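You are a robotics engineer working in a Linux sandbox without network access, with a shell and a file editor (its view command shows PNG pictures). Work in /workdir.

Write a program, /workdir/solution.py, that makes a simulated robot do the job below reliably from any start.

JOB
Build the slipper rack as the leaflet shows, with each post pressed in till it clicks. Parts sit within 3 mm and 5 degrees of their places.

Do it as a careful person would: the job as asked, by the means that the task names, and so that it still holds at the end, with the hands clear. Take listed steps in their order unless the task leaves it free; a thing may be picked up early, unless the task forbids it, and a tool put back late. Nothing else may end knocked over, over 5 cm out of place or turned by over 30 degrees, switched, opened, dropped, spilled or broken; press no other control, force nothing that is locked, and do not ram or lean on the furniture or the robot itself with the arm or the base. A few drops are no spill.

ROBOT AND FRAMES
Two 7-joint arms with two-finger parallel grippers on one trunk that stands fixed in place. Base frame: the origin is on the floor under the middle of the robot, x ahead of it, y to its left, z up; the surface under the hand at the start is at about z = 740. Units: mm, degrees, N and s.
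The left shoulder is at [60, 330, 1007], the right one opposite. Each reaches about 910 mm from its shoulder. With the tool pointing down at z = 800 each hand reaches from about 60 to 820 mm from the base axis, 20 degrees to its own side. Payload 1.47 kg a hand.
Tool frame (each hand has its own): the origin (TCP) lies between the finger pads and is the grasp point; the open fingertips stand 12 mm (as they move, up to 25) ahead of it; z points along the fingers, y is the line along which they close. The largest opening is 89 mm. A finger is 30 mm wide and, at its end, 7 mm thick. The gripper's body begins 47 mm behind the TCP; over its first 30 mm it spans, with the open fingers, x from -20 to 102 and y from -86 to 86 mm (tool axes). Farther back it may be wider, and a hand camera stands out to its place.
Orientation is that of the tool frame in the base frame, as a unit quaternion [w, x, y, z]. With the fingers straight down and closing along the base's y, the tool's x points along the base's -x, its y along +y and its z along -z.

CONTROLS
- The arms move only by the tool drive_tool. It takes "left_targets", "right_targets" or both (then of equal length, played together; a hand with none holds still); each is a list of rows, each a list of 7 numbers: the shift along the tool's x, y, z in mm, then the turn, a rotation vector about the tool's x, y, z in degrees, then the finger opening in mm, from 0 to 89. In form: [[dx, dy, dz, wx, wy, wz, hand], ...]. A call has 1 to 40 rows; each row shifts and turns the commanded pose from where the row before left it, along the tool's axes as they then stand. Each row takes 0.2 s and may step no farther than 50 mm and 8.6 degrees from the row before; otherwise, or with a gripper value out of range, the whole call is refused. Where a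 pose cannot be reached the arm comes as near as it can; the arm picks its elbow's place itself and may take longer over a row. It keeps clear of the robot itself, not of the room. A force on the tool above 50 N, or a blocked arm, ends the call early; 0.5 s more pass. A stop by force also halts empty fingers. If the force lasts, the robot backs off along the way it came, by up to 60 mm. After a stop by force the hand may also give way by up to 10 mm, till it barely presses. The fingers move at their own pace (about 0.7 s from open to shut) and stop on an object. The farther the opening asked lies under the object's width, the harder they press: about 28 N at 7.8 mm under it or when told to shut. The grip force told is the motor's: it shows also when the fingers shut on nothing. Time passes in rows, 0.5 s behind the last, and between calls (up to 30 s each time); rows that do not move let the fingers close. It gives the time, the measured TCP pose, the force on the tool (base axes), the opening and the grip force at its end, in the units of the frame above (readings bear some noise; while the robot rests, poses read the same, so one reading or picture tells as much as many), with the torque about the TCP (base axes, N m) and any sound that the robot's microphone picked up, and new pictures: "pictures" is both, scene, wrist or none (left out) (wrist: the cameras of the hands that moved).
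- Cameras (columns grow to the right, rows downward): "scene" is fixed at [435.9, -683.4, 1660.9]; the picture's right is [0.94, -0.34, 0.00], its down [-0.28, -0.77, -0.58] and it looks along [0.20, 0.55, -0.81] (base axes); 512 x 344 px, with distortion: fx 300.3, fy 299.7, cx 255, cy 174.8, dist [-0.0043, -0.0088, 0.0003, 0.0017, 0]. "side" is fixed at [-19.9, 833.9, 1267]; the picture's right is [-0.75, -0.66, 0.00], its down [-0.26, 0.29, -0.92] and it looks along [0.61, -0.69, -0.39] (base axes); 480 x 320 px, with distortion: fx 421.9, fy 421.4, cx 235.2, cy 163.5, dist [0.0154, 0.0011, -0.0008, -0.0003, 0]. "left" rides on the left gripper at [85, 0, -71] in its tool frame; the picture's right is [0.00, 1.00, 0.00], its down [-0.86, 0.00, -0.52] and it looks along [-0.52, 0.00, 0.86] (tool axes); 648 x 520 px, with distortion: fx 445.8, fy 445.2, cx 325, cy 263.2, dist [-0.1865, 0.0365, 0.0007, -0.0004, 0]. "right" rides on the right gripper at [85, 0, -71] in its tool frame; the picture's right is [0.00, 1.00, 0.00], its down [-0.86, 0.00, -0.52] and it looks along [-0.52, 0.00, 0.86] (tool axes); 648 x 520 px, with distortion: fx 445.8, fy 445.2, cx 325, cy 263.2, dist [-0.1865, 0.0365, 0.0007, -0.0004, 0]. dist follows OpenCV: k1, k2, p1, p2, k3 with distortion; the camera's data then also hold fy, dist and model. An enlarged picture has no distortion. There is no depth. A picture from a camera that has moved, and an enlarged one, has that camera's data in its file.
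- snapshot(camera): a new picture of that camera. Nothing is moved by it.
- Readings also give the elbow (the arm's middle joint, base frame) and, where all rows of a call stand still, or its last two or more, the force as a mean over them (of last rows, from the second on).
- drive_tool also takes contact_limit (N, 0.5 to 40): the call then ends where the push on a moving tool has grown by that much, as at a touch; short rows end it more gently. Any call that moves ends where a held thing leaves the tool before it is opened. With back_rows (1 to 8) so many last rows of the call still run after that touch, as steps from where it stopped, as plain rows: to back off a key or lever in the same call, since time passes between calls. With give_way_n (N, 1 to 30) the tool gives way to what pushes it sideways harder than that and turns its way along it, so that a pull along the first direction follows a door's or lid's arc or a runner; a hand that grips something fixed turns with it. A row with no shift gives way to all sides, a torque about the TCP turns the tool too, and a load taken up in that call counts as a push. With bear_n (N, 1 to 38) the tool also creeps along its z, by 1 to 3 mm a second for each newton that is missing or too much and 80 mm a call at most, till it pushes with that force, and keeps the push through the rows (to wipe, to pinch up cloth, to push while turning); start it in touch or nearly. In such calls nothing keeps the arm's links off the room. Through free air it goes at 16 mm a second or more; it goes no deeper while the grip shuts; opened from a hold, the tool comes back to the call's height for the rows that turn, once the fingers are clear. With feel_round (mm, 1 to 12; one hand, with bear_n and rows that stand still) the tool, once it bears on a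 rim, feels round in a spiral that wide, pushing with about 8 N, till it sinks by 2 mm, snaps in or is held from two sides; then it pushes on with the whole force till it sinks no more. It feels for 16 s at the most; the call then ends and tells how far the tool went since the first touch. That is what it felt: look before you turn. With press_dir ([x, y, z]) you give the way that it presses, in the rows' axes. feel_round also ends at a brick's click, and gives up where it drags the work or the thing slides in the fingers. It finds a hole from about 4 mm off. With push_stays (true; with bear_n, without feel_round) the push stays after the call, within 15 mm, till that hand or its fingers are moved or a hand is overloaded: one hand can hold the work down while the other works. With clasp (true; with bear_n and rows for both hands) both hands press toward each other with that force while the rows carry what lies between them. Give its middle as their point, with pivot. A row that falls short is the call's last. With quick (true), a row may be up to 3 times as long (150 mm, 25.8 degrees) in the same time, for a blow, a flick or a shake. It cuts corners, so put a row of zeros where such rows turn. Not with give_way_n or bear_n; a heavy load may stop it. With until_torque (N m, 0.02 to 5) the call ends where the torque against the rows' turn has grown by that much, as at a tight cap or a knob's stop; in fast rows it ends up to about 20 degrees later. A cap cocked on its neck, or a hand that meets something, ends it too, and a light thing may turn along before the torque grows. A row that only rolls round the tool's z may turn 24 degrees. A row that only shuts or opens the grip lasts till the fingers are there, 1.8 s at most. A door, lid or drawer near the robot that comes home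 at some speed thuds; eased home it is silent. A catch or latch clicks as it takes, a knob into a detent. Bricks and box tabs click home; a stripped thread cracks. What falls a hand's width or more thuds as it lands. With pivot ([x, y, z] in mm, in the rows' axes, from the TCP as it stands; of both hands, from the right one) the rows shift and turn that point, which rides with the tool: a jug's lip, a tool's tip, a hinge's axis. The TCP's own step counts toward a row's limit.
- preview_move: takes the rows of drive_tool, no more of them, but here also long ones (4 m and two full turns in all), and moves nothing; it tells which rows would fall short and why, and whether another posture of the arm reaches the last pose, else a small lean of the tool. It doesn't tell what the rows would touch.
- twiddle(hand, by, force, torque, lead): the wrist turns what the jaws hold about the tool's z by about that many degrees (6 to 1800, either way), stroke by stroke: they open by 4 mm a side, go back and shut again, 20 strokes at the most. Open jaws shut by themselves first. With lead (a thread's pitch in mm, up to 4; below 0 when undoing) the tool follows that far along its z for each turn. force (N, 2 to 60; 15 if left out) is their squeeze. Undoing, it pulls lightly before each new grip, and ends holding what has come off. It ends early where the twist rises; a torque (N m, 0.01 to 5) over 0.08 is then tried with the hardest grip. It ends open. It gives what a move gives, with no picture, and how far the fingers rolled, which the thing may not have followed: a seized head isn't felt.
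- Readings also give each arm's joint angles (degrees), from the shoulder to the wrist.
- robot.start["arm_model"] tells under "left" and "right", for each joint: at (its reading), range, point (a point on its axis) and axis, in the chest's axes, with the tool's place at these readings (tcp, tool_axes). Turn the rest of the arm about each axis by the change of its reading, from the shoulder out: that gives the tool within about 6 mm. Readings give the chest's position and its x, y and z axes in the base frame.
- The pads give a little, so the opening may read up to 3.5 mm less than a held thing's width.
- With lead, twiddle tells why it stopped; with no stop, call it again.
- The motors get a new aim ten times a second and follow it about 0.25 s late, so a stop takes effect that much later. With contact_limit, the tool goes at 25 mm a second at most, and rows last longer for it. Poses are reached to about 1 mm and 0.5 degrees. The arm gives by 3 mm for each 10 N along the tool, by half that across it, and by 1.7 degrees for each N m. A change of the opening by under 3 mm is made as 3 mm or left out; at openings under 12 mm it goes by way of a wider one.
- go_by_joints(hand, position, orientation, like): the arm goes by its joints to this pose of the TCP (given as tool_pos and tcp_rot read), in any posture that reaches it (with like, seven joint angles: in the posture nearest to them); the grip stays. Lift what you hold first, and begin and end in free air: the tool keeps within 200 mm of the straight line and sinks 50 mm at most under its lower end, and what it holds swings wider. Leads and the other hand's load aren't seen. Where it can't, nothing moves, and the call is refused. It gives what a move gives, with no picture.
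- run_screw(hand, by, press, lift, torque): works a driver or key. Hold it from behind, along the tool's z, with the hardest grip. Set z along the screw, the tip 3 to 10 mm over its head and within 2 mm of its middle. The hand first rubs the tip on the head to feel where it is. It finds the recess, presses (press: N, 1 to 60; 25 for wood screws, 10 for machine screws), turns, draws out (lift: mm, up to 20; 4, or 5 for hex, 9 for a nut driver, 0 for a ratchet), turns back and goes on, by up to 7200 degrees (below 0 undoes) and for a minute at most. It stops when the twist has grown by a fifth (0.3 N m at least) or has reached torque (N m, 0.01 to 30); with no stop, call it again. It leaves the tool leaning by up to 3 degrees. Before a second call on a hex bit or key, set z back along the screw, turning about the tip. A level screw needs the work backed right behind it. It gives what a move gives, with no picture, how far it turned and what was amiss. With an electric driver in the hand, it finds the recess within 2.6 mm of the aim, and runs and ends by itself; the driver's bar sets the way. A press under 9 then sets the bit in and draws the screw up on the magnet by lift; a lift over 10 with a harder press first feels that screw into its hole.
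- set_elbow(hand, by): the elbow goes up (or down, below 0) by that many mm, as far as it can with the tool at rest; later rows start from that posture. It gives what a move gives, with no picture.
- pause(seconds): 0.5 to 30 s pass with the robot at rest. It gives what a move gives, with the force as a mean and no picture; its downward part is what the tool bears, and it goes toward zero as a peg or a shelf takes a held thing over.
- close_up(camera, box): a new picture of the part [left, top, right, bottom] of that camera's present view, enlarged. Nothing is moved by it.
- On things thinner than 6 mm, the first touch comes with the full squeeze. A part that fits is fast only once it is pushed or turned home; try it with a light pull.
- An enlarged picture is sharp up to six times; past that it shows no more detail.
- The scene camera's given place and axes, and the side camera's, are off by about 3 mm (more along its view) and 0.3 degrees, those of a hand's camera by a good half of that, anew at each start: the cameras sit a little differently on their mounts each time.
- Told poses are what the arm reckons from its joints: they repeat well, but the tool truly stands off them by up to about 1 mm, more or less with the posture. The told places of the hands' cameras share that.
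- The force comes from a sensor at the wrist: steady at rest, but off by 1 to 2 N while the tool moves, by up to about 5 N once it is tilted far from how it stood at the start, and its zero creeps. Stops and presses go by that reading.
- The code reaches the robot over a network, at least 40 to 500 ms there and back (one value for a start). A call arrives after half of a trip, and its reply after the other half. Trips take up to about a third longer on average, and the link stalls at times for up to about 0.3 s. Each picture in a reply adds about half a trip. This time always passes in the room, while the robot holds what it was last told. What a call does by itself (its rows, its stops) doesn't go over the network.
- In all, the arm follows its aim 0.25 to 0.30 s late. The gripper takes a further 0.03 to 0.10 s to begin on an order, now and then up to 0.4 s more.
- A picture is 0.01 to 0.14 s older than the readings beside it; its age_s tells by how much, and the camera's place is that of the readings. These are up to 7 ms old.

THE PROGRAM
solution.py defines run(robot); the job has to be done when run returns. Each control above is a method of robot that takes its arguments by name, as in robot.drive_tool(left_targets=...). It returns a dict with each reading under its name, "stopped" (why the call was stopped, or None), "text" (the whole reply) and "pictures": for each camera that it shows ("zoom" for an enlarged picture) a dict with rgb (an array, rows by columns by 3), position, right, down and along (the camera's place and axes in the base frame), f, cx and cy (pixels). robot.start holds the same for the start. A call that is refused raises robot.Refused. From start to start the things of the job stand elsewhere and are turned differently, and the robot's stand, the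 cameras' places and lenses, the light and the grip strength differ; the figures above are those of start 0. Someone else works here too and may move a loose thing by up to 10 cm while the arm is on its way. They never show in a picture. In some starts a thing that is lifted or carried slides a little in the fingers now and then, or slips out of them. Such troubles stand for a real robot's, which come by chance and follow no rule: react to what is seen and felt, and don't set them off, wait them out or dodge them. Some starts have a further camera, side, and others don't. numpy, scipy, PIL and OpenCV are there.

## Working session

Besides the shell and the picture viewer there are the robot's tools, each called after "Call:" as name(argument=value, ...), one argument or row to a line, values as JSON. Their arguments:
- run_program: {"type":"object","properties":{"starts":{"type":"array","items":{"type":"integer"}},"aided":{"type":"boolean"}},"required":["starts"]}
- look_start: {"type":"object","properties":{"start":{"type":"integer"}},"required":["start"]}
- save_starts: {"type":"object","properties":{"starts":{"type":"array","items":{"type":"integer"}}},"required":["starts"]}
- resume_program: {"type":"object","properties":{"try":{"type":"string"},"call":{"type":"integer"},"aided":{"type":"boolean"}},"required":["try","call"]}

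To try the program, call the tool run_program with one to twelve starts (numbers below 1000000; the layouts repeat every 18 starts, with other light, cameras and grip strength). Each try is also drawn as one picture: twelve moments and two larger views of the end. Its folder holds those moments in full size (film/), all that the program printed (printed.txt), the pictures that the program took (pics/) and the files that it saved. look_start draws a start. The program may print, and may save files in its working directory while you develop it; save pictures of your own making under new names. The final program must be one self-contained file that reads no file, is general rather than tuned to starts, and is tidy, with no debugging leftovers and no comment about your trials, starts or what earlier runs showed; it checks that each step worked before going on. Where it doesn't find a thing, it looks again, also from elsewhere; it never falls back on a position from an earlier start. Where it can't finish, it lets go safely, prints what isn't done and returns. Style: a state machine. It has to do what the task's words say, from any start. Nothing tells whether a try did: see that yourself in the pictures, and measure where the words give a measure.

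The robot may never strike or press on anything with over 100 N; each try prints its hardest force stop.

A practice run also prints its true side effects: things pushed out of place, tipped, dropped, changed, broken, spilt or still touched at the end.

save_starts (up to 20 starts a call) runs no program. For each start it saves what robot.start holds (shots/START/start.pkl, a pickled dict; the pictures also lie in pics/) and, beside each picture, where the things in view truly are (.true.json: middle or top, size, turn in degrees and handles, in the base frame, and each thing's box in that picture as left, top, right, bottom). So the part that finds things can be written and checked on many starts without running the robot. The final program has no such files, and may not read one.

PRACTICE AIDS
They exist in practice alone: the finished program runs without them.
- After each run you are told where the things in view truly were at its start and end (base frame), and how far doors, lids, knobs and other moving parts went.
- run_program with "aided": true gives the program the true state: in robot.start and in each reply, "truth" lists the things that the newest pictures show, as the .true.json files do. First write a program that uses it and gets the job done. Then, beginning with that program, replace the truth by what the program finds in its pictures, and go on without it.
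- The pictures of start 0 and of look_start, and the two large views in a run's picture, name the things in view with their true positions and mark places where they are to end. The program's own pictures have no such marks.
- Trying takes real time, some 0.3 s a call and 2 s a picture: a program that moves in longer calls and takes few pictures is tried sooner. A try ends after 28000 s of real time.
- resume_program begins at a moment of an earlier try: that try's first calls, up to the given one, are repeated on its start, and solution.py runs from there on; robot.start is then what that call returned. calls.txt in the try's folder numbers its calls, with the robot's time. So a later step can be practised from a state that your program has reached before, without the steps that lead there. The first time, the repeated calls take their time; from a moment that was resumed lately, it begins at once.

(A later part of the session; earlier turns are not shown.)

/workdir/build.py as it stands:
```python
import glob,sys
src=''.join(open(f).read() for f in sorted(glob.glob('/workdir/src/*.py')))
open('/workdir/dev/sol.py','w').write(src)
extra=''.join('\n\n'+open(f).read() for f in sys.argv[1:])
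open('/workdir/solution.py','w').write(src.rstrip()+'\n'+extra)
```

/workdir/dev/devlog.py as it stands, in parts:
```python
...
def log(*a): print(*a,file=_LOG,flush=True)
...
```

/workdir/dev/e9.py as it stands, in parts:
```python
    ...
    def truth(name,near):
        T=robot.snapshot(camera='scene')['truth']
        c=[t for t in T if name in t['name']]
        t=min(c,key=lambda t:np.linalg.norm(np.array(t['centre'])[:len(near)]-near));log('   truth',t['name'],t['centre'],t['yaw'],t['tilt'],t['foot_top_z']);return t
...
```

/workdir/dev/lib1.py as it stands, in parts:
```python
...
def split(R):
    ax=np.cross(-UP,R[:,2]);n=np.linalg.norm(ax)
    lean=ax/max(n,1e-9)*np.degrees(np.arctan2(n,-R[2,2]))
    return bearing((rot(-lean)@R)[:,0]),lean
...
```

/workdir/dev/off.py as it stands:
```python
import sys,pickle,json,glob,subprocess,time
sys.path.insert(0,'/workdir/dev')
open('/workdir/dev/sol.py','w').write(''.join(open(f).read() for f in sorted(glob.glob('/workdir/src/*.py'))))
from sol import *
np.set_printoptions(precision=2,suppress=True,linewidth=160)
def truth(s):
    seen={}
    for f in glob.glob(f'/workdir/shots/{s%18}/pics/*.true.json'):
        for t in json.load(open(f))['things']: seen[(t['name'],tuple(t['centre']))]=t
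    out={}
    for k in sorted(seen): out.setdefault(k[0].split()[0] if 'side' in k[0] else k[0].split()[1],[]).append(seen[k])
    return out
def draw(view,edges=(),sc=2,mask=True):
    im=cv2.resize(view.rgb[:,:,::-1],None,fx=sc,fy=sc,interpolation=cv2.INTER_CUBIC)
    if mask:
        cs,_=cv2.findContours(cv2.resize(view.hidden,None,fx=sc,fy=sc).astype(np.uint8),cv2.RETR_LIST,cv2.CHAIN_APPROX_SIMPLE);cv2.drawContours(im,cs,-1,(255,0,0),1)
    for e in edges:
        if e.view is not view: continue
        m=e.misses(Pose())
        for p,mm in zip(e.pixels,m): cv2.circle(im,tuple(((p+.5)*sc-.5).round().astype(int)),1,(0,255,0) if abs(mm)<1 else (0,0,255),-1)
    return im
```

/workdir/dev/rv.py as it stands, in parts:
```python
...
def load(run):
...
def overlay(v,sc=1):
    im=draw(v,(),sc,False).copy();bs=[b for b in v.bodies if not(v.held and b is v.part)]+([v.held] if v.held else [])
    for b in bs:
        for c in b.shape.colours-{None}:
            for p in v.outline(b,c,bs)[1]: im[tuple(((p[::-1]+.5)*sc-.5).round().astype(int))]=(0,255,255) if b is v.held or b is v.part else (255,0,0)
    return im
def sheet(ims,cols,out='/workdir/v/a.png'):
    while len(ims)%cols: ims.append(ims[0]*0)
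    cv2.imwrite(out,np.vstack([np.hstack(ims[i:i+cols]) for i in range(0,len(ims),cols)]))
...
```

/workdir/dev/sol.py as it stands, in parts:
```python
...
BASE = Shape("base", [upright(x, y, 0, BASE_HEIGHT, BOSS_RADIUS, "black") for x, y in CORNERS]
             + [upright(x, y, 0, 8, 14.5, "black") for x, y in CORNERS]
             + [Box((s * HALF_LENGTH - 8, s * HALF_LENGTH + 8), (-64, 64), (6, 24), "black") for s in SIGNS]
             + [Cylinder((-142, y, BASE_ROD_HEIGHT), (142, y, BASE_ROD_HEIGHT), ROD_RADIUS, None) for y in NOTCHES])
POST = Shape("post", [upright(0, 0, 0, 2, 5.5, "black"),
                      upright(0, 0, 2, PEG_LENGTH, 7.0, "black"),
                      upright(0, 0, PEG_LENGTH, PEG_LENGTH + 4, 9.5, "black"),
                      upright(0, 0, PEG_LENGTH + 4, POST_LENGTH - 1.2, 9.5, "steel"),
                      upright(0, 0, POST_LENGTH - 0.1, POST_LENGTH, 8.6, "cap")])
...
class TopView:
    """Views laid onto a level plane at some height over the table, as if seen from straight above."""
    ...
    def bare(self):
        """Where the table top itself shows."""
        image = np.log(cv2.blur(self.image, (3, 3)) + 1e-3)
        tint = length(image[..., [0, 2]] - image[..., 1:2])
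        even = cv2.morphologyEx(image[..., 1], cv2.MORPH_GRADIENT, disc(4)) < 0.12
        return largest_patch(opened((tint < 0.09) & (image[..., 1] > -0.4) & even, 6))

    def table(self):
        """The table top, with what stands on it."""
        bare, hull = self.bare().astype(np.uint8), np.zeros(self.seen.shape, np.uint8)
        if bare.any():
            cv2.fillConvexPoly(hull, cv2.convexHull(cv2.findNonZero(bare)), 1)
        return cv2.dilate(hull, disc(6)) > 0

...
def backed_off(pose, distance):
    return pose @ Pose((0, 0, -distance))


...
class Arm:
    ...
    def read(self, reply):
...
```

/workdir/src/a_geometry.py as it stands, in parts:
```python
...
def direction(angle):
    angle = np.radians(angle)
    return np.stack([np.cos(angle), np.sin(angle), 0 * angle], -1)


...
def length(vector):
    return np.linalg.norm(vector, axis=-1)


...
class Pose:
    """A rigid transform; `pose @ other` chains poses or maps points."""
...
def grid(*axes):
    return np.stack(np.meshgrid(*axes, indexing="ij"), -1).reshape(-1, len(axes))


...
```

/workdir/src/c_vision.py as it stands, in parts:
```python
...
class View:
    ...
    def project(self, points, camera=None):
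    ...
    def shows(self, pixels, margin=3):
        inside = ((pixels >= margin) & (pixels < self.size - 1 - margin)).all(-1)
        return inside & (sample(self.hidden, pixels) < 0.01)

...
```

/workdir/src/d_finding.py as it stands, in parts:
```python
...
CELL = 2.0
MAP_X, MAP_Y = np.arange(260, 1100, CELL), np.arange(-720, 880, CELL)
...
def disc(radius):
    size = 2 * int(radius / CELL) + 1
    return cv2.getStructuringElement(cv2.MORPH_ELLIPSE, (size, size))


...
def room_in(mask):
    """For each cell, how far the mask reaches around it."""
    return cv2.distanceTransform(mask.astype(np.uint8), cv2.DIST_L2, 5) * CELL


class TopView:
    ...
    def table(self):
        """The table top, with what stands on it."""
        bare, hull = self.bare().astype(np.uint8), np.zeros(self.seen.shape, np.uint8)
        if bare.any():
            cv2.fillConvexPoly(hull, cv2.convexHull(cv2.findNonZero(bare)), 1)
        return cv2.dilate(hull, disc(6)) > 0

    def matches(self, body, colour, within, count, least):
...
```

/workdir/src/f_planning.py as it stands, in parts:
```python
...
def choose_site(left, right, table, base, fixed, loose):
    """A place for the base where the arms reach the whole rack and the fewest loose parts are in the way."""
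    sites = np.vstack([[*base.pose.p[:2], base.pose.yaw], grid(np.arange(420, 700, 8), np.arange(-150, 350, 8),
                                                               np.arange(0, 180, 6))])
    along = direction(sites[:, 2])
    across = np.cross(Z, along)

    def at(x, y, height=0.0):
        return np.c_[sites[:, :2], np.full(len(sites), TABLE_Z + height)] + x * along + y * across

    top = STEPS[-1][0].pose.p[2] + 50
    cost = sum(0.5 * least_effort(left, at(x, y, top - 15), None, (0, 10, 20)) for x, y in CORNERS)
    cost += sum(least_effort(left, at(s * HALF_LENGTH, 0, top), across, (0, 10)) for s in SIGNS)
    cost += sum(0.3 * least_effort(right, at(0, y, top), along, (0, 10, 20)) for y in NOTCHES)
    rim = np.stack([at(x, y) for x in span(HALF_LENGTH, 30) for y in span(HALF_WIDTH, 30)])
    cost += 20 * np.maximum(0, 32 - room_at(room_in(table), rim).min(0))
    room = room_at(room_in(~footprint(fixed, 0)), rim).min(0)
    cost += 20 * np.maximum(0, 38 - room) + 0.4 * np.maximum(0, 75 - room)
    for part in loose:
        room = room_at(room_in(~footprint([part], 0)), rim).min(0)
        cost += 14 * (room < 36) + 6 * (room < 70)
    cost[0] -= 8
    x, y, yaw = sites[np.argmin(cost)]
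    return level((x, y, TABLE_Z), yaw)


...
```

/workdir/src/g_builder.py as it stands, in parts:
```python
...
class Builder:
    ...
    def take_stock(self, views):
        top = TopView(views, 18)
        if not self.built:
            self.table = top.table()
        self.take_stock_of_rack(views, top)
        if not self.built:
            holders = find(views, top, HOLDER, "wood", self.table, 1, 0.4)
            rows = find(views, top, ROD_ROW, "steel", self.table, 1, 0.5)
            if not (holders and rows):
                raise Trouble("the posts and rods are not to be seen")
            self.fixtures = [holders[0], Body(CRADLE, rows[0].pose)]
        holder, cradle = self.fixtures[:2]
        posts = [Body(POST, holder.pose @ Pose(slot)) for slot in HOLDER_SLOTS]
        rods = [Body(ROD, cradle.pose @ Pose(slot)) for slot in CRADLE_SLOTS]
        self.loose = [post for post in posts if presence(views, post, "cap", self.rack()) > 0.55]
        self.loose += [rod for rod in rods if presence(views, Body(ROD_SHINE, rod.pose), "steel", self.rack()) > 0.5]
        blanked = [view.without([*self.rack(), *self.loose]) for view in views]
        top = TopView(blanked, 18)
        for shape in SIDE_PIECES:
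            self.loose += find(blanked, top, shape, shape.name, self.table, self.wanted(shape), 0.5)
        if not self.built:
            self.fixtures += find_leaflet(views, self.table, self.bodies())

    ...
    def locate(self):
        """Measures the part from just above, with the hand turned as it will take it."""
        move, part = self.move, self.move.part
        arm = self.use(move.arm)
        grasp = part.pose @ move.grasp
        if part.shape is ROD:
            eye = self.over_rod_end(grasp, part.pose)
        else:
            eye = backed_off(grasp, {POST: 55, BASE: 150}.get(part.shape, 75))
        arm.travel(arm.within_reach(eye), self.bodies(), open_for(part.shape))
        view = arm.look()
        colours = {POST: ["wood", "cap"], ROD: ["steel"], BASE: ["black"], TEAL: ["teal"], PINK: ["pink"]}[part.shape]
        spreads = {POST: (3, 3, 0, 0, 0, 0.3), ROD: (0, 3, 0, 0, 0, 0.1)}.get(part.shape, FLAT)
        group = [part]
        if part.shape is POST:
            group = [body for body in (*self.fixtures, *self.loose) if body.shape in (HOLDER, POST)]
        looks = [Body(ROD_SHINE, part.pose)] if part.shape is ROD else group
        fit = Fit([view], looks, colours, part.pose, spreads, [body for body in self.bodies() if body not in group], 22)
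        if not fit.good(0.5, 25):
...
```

```bash
cd /workdir && grep -n "recover" runs/019_start44/log.txt | head -3; n=$(grep -n "recover" runs/019_start44/log.txt | head -1 | cut -d: -f1); sed -n "$((n-30)),$((n+1))p" runs/019_start44/log.txt | cut -c1-190; echo; grep -B12 -A1 "recover.*missed" runs/019_start36/log.txt | cut -c1-190
```

```text
162:> recover t 314.4 call 111 the post is not in its place
191:> recover t 362.1 call 130 a post is not to be seen
215:> recover t 401.7 call 144 a post is not to be seen
> locate t 266.4 call 91 post [668.9 319.8 743. ] -> [-150.   75.    9.]
    #92 l n20 [667.9 320.9 896.6] h-44.8 l0.1 F [ 0.4 -0.1  0.1] w 32.0 J 30 36 -38 86 23 66 -58 
    #93 l n2 [668.8 319.5 897.1] h-45.3 l0.1 F [ 0.4  0.3 -0.1] w 32.0 J 30 36 -38 86 23 66 -58 
    #94 l n2 [668.8 319.5 897.1] h-45.3 l0.1 F [0.3 0.3 0.1] w 32.0 J 30 36 -38 86 23 66 -58 
   fit v[25] holder wood+cap [ 0.2  0.   0.   0.   0.  -0.1 -0.4] share 0.75 n 471 [668.9 320.  743. ] h89.8 l0.0
> grasp t 274.4 call 94
    #95 l n4 [670.1 320.5 893.1] h-44.8 l0.2 F [ 0.  -0.3  0.2] w 32.0 J 29 36 -37 86 23 65 -58 
    #96 l n2 [668.6 319.6 891.6] h-45.3 l0.2 F [0.2 0.  0. ] w 32.0 J 29 36 -37 86 23 66 -58 
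    #97 l n13 [668.3 319.9 842.1] h-45.3 l0.1 F [ 0.3 -0.1  0.4] w 32.0 J 29 40 -36 90 26 59 -60 
    #98 l n1 [668.3 320.  842.5] h-45.3 l0.1 F [0.3 0.  0.6] w 18.9 J 29 40 -36 90 26 59 -60 
    #99 l n6 [668.8 319.6 883.1] h-45.4 l0.1 F [ 0.4  0.2 -0.1] w 18.9 J 29 37 -37 88 24 64 -58 
> find_rack t 285.1 call 99
    #100 l n20 [ 476.5    1.  1061.5] h-50.6 l0.1 F [ 0.3  0.3 -0.3] w 18.9 J 63 12 -29 88 6 82 -16 
    #101 l n2 [ 476.6    1.2 1061.4] h-50.6 l0.1 F [ 0.4  0.4 -0.2] w 18.9 J 63 12 -29 88 6 82 -16 
   fit v[26] base black+teal+pink+cap [-0.3 -0.4  0.   0.   0.  -0.1 -0.1] share 0.76 n 225 [475.5   0.9 740. ] h24.0 l0.0
> align t 291.5 call 101
    #102 l n15 [281.8 -12.5 881.6] h-51.1 l0.1 F [0.2 0.4 0.3] w 18.9 J 75 -5 -18 137 -2 48 8 
    #103 l n2 [281.8 -12.7 882. ] h-51.1 l0.1 F [0.3 0.3 0.1] w 18.9 J 75 -5 -18 137 -2 48 8 
   fit v[27] post cap+black [-0.2 -0.1 -1.   0.2  0.4 -0.  -0.2] share 1.00 n 58 [281.3 -12.8 882.4] h-51.1 l0.5
   fit v[27] base black+teal+pink+cap [ 0.1 -0.1  0.   0.   0.   0.1 -0.2] share 1.00 n 140 [308.1   8.4 749. ] h24.1 l0.0
> insert t 297.2 call 103
    #104 l n5 [308.4   8.1 876.2] h-50.7 l0.3 F [0.1 0.1 0. ] w 18.9 J 73 -4 -20 138 -2 47 3 
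    #105 l n4 [308.7   8.5 869.7] h-51.2 l0.9 F [0.2 0.2 0. ] w 18.9 J 73 -3 -20 138 -1 46 2 
    #106 l n13 [307.3   8.5 845.6] h-50.7 l0.3 F [-0.5  1.1  1.1] w 18.9 J 72 -1 -20 140 -1 42 2 
    #107 l n1 [307.7   8.  845.3] h-50.7 l0.3 F [0.3 0.2 0.3] w 31.5 J 72 -1 -20 140 0 42 2 
    #108 l n4 [308.2   8.8 890.4] h-50.7 l0.3 F [0.2 0.3 0.1] w 31.5 J 72 -6 -19 137 -3 50 4 
> press t 307.9 call 108
    #109 l n4 [307.8   7.4 908.4] h-52.4 l0.1 F [0.3 0.3 0.1] w 0.0 J 72 -8 -19 135 -3 52 3 
    #110 l n2 [307.5   9.1 897.6] h-52.4 l0.1 F [0.3 0.2 0.3] w 0.0 J 71 -7 -19 136 -3 51 2 
    #111 l n12 [308.2   8.4 879.2] h-52.4 l0.1 F [-0.1  0.5  0.7] w 0.0 J 71 -5 -19 138 -2 47 2 
> recover t 314.4 call 111 the post is not in its place
> withdraw t 314.4 call 111

> arrange t 153.7 call 57
> locate t 153.7 call 57 base [ 618.4 -154.5  740. ] -> [524.  74. 740.]
    #58 l n27 [ 586.9 -151.   917.8] h-7.1 l10.2 F [-0.2  0.2 -0.1] w 29.2 J 32 50 24 56 -26 70 47 
    #59 l n2 [ 590.3 -151.2  917.5] h-6.6 l10.1 F [-0.3  0.4  0. ] w 29.2 J 32 51 23 55 -26 70 47 
    #60 l n2 [ 590.3 -151.1  917.5] h-6.6 l10.1 F [-0.4  0.4  0. ] w 29.2 J 32 51 23 55 -26 70 47 
   fit v[11] base black [-1.7  0.   0.   0.   0.  -0.1  2.4] share 0.98 n 56 [ 620.  -154.7  740. ] h173.2 l0.0
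> grasp t 162.1 call 60
    #61 l n7 [ 608.2 -152.5  819.1] h-6.6 l9.8 F [-0.6  0.7  0. ] w 29.2 J 32 60 21 55 -27 61 47 
    #62 l n13 [ 618.3 -154.2  769.4] h-7.1 l10.0 F [-0.5  0.4 -0.2] w 29.2 J 34 66 19 50 -28 58 47 
    #63 l n1 [ 618.5 -154.5  769.5] h-7.1 l10.1 F [-0.6  0.5 -0.1] w 0.0 J 34 66 19 50 -28 58 47 
    #64 l n1 [ 618.5 -154.5  769.5] h-7.1 l10.1 F [-0.5  0.4 -0.1] w 28.9 J 34 66 19 50 -28 58 47 
    #65 l n5 [ 609.8 -153.8  819. ] h-7.1 l10.1 F [-0.6  0.5 -0.3] w 28.9 J 32 60 22 54 -29 62 48 
> recover t 171.9 call 65 the fingers missed the base
> withdraw t 171.9 call 65
```

```bash
cd /workdir && cat > dev/t17.py <<'E'
from rv import *
V=load('019_start44');top=TopView(V[:5],18)
im=(np.clip(top.image[...,::-1]*170,0,255)).astype(np.uint8).copy()
for m,c in((top.table(),(0,0,255)),(top.bare(),(255,0,0))):
    cs,_=cv2.findContours(m.astype(np.uint8),cv2.RETR_LIST,cv2.CHAIN_APPROX_SIMPLE);cv2.drawContours(im,cs,-1,c,1)
im=cv2.resize(im[::-1,::-1],(1296,680));
W=load('019_start36');a=np.hstack([overlay(W[11]),overlay(V[27])])
cv2.imwrite('v/a.png',np.vstack([im,a]))
E
python dev/t17.py; grep -A25 "recover.*missed the base" runs/019_start36/log.txt | grep "fit.*base" | cut -c1-150
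```

```text
   fit v[13] base black [-0.5  0.1  0.   0.   0.  -1.1 -0.2] share 1.00 n 263 [622.5 -66.2 740. ] h172.9 l0.0
```

View /workdir/v/a.png

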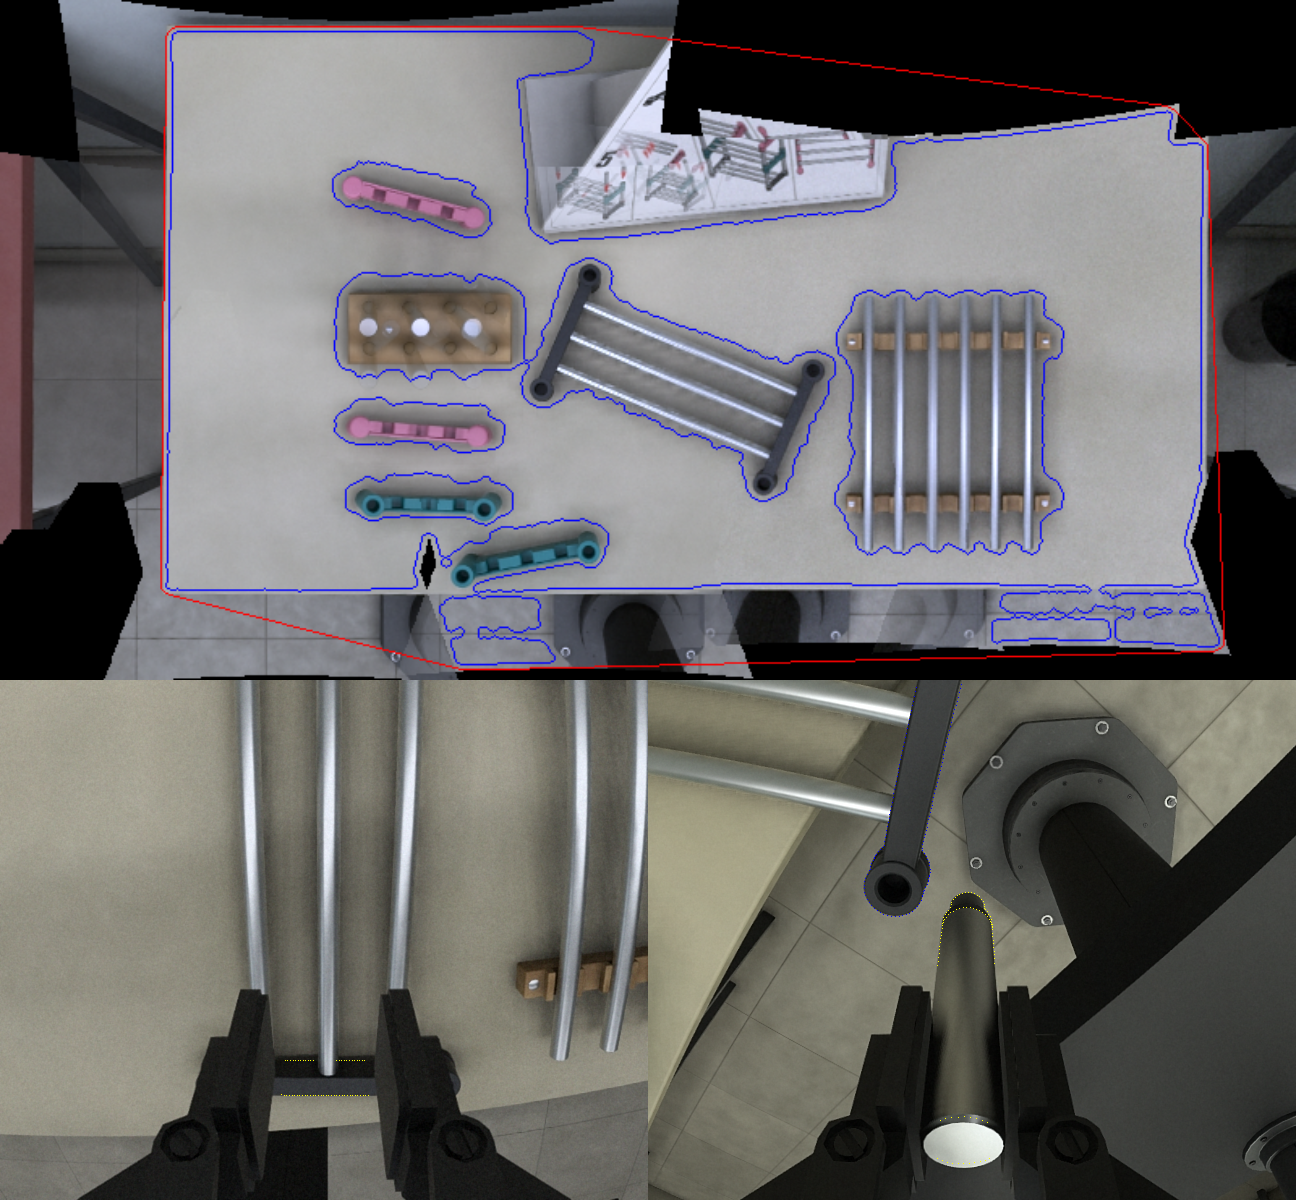

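```bash
cd /workdir && cat > dev/t18.py <<'E'
from rv import *
import re
ims=[]
for s,p in ((33,(773,543)),(34,(666,292)),(36,(580,500))):
    V=load(f'019_start{s}');L=open(f'runs/019_start{s}/log.txt').read();L=L[L.index('slipped'):]
    idx=sorted({int(x) for x in re.findall(r'fit v\[(\d+)\]',L)});print(s,idx[:8],[V[i].state for i in idx[:8]])
    P=np.array([*p,755.]);vs=[v for v in V[idx[0]-2:idx[0]+14] if v.shows(v.project(P[None])).all() and v.side=='left']
    vs=sorted(vs,key=lambda v:length(v.camera.p-P))[:3]
    for v in vs:
        c=v.project(P).astype(int);r=int(446*130/length(v.camera.p-P));im=cv2.getRectSubPix(v.rgb[:,:,::-1].copy(),(2*r,2*r),tuple(map(float,c)));ims.append(cv2.resize(im,(400,400),interpolation=cv2.INTER_CUBIC))
sheet(ims,3)
E
python dev/t18.py; grep -h "fit.*pink pink" <(sed -n '/slipped/,$p' runs/019_start34/log.txt) | head -5 | cut -c1-150
```

```text
33 [66, 72, 73, 75, 76, 77, 81, 83] ['survey', 'survey', 'survey', 'locate', 'find_rack', 'align', 'survey', 'survey']
34 [76, 77, 80, 82, 83, 86, 89, 93] ['survey', 'survey', 'locate', 'survey', 'survey', 'locate', 'survey', 'survey']
36 [96, 98, 100, 101, 105, 110, 114, 116] ['survey', 'survey', 'locate', 'find_rack', 'survey', 'survey', 'survey', 'survey']
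   fit v[77] pink pink [ 1.9 -1.5  0.   0.   0.  -1.8  1.6] share 0.78 n 167 [667.5 291.9 740. ] h88.2 l0.0
   fit v[80] pink pink [-3.8 -2.8  0.   0.   0.  -0.2  1. ] share 0.47 n 177 [664.8 295.8 740. ] h-92.0 l0.0
   fit v[83] pink pink [-2.4 -2.5  0.   0.   0.   1.1  0.1] share 0.72 n 146 [668.3 289.5 740. ] h88.1 l0.0
   fit v[86] pink pink [-5.9 -3.4  0.   0.   0.  -0.1  1.2] share 0.49 n 183 [665.1 295.4 740. ] h-92.0 l0.0
   fit v[99] pink pink [-0.6 -0.5  0.   0.   0.   0.7  1.4] share 0.65 n 130 [666.5 291.4 740. ] h87.7 l0.0
```

View /workdir/v/a.png

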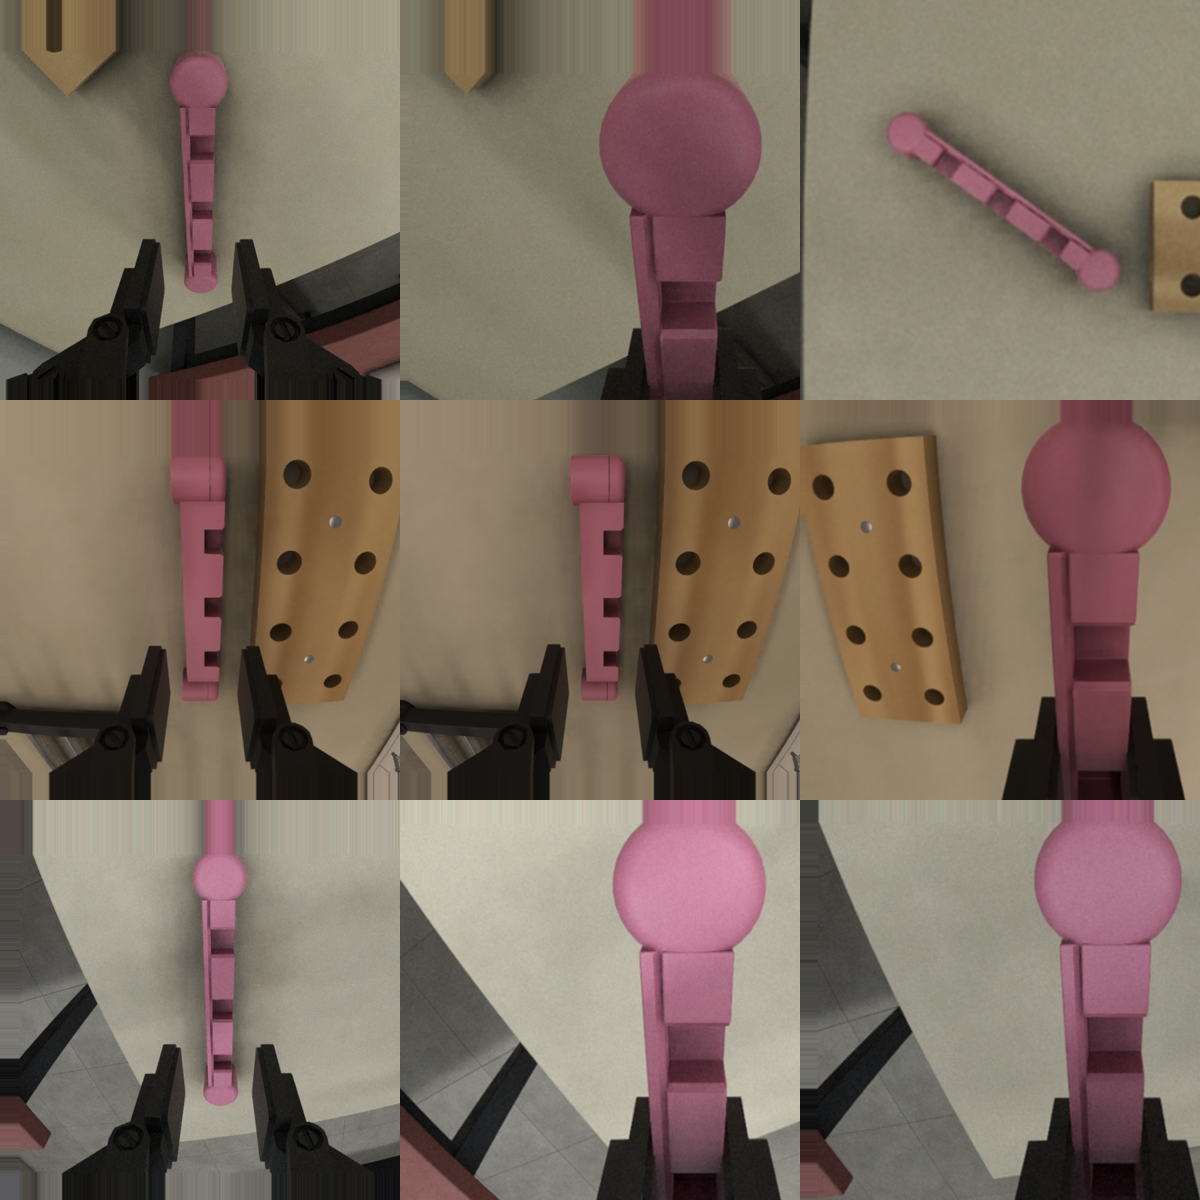

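```bash
cd /workdir && python - <<'E'
def sub(f,a,b):
    s=open(f).read();assert s.count(a)==1,(f,a,s.count(a));open(f,'w').write(s.replace(a,b))
f='src/d_finding.py'
sub(f,'''        return cv2.dilate(hull, disc(6)) > 0
''','''        hull = cv2.dilate(hull, disc(6)) > 0
        return hull & self.short_of_edge(hull, 180) & self.short_of_edge(hull, 90)

    def short_of_edge(self, hull, heading):
        """The cells short of the first long, straight edge towards a heading; the floor may look like the table."""
        image = np.log(cv2.blur(self.image, (3, 3)) + 0.05)
        step = length(cv2.morphologyEx(image, cv2.MORPH_GRADIENT, disc(2))) > 0.06
        cells = (cv2.dilate(hull.astype(np.uint8), disc(14)) > 0) & (room_in(self.seen) > 8)
        if not (hull.any() and cells.any()):
            return hull
        points = grid(MAP_X, MAP_Y, [0]).reshape(*hull.shape, 3)
        points -= points[hull].mean(0)
        edges = []
        for slant in np.arange(-6, 6.1, 0.5):
            lines = np.maximum(0, points[cells] @ direction(heading + slant) / CELL).astype(int)
            stepped, counts = np.bincount(lines, step[cells]), np.bincount(lines)
            shares = stepped / np.maximum(counts, 200)
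            edges += [(line * CELL, shares[line], slant) for line in np.flatnonzero(shares > 0.8) if line * CELL > 150]
        if not edges:
            return hull
        first = min(edges)[0]
        distance, _, slant = max((edge for edge in edges if edge[0] < first + 10), key=lambda edge: edge[1])
        return points @ direction(heading + slant) < distance
''')
f='src/g_builder.py'
sub(f,'''        else:
            eye = backed_off(grasp, {POST: 55, BASE: 150}.get(part.shape, 75))
''','''        elif part.shape is BASE:
            eye = grasp @ Pose((70, 0, -250))
        else:
            eye = backed_off(grasp, 55 if part.shape is POST else 75)
''')
E
cat > dev/t19.py <<'E'
from rv import *
for r in sorted(glob.glob('runs/01[69]_*')):
    s=int(r.split('start')[1]);V=[v for v in load(r[5:]) if v.state=='survey']
    T=truth(s);x0=T['rod'][0]['centre'][0];dy=round((min(r['centre'][1] for r in T['rod'])+394)/50)*50
    out=[]
    for vs in (V[:5],V[5:10]):
        if len(vs)<5: continue
        t=time.time();m=TopView(vs,18).table()
        out.append(([round(MAP_X[m[:,int((y+720)/2)].argmax()]-x0) for y in (dy-300,dy+100,dy+600)],[round(MAP_Y[::-1][m[int((x-260)/2),::-1].argmax()]-dy) for x in (x0-150,x0+200)]))
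    print(s,out,'%.1f'%(time.time()-t))
E
python dev/t19.py
```

```text
18 [([-207, -207, -207], [678, 672])] 0.5
19 [([-203, -205, -209], [678, 672]), ([-205, -205, -205], [670, 668])] 0.5
20 [([-203, -203, -197], [624, 666]), ([-207, -207, -199], [622, 664])] 0.5
21 [([-207, -207, -207], [646, 668]), ([-203, -203, -203], [640, 666])] 0.5
22 [([-201, -201, -201], [670, 668]), ([-203, -203, -203], [670, 668])] 0.4
23 [([-205, -205, -205], [670, 668]), ([-205, -205, -205], [672, 668])] 0.5
24 [([-205, -205, -205], [674, 670]), ([-207, -207, -207], [674, 670])] 0.5
26 [([-205, -205, -205], [678, 672]), ([-203, -203, -203], [672, 668])] 0.5
27 [([-205, -205, -205], [674, 670]), ([-205, -205, -205], [672, 672])] 0.5
28 [([-205, -205, -205], [670, 668]), ([-205, -205, -205], [672, 666])] 0.5
29 [([-205, -205, -205], [674, 670]), ([-205, -205, -205], [668, 668])] 0.6
30 [([-203, -203, -203], [628, 664]), ([-203, -203, -193], [622, 668])] 0.4
31 [([-205, -205, -205], [672, 668]), ([-205, -205, -205], [672, 670])] 0.4
32 [([-205, -205, -205], [642, 662]), ([-203, -203, -203], [638, 660])] 0.5
33 [([-203, -203, -203], [674, 670]), ([-205, -205, -205], [674, 668])] 0.5
34 [([-207, -207, -207], [670, 670]), ([-207, -207, -207], [674, 670])] 0.4
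35 [([-205, -205, -205], [672, 670]), ([-205, -205, -205], [670, 668])] 0.5
36 [([-207, -207, -207], [672, 672]), ([-209, -209, -209], [678, 676])] 0.4
42 [([-203, -203, -203], [676, 670]), ([-207, -207, -207], [674, 674])] 0.5
44 [([-203, -207, -211], [674, 672]), ([-205, -205, -205], [674, 668])] 0.5
45 [([-203, -203, -203], [672, 672]), ([-205, -205, -205], [674, 674])] 0.5
```

```bash
cd /workdir && python - <<'E'
def sub(f,a,b):
    s=open(f).read();assert s.count(a)==1,(f,a,s.count(a));open(f,'w').write(s.replace(a,b))
sub('src/g_builder.py','self.table = top.table()','self.table = TopView(views, 0).table()')
sub('src/f_planning.py','np.maximum(0, 32 - room_at','np.maximum(0, 29 - room_at')
E
sed -i 's/TopView(vs,18)/TopView(vs,0)/' dev/t19.py; python dev/t19.py | cut -c1-90 | awk 'NR%3==2'; python build.py dev/devlog.py
```

```text
19 [([-213, -213, -213], [680, 678]), ([-209, -209, -209], [674, 674])] 0.5
22 [([-207, -207, -207], [674, 674]), ([-211, -211, -211], [674, 674])] 0.5
26 [([-211, -211, -211], [680, 680]), ([-209, -209, -209], [674, 674])] 0.5
29 [([-213, -213, -213], [676, 676]), ([-213, -213, -213], [676, 676])] 0.5
32 [([-211, -211, -211], [652, 674]), ([-211, -211, -211], [648, 674])] 0.5
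35 [([-215, -215, -215], [682, 678]), ([-213, -213, -213], [674, 674])] 0.5
44 [([-213, -213, -213], [684, 682]), ([-213, -213, -213], [672, 672])] 0.6
```

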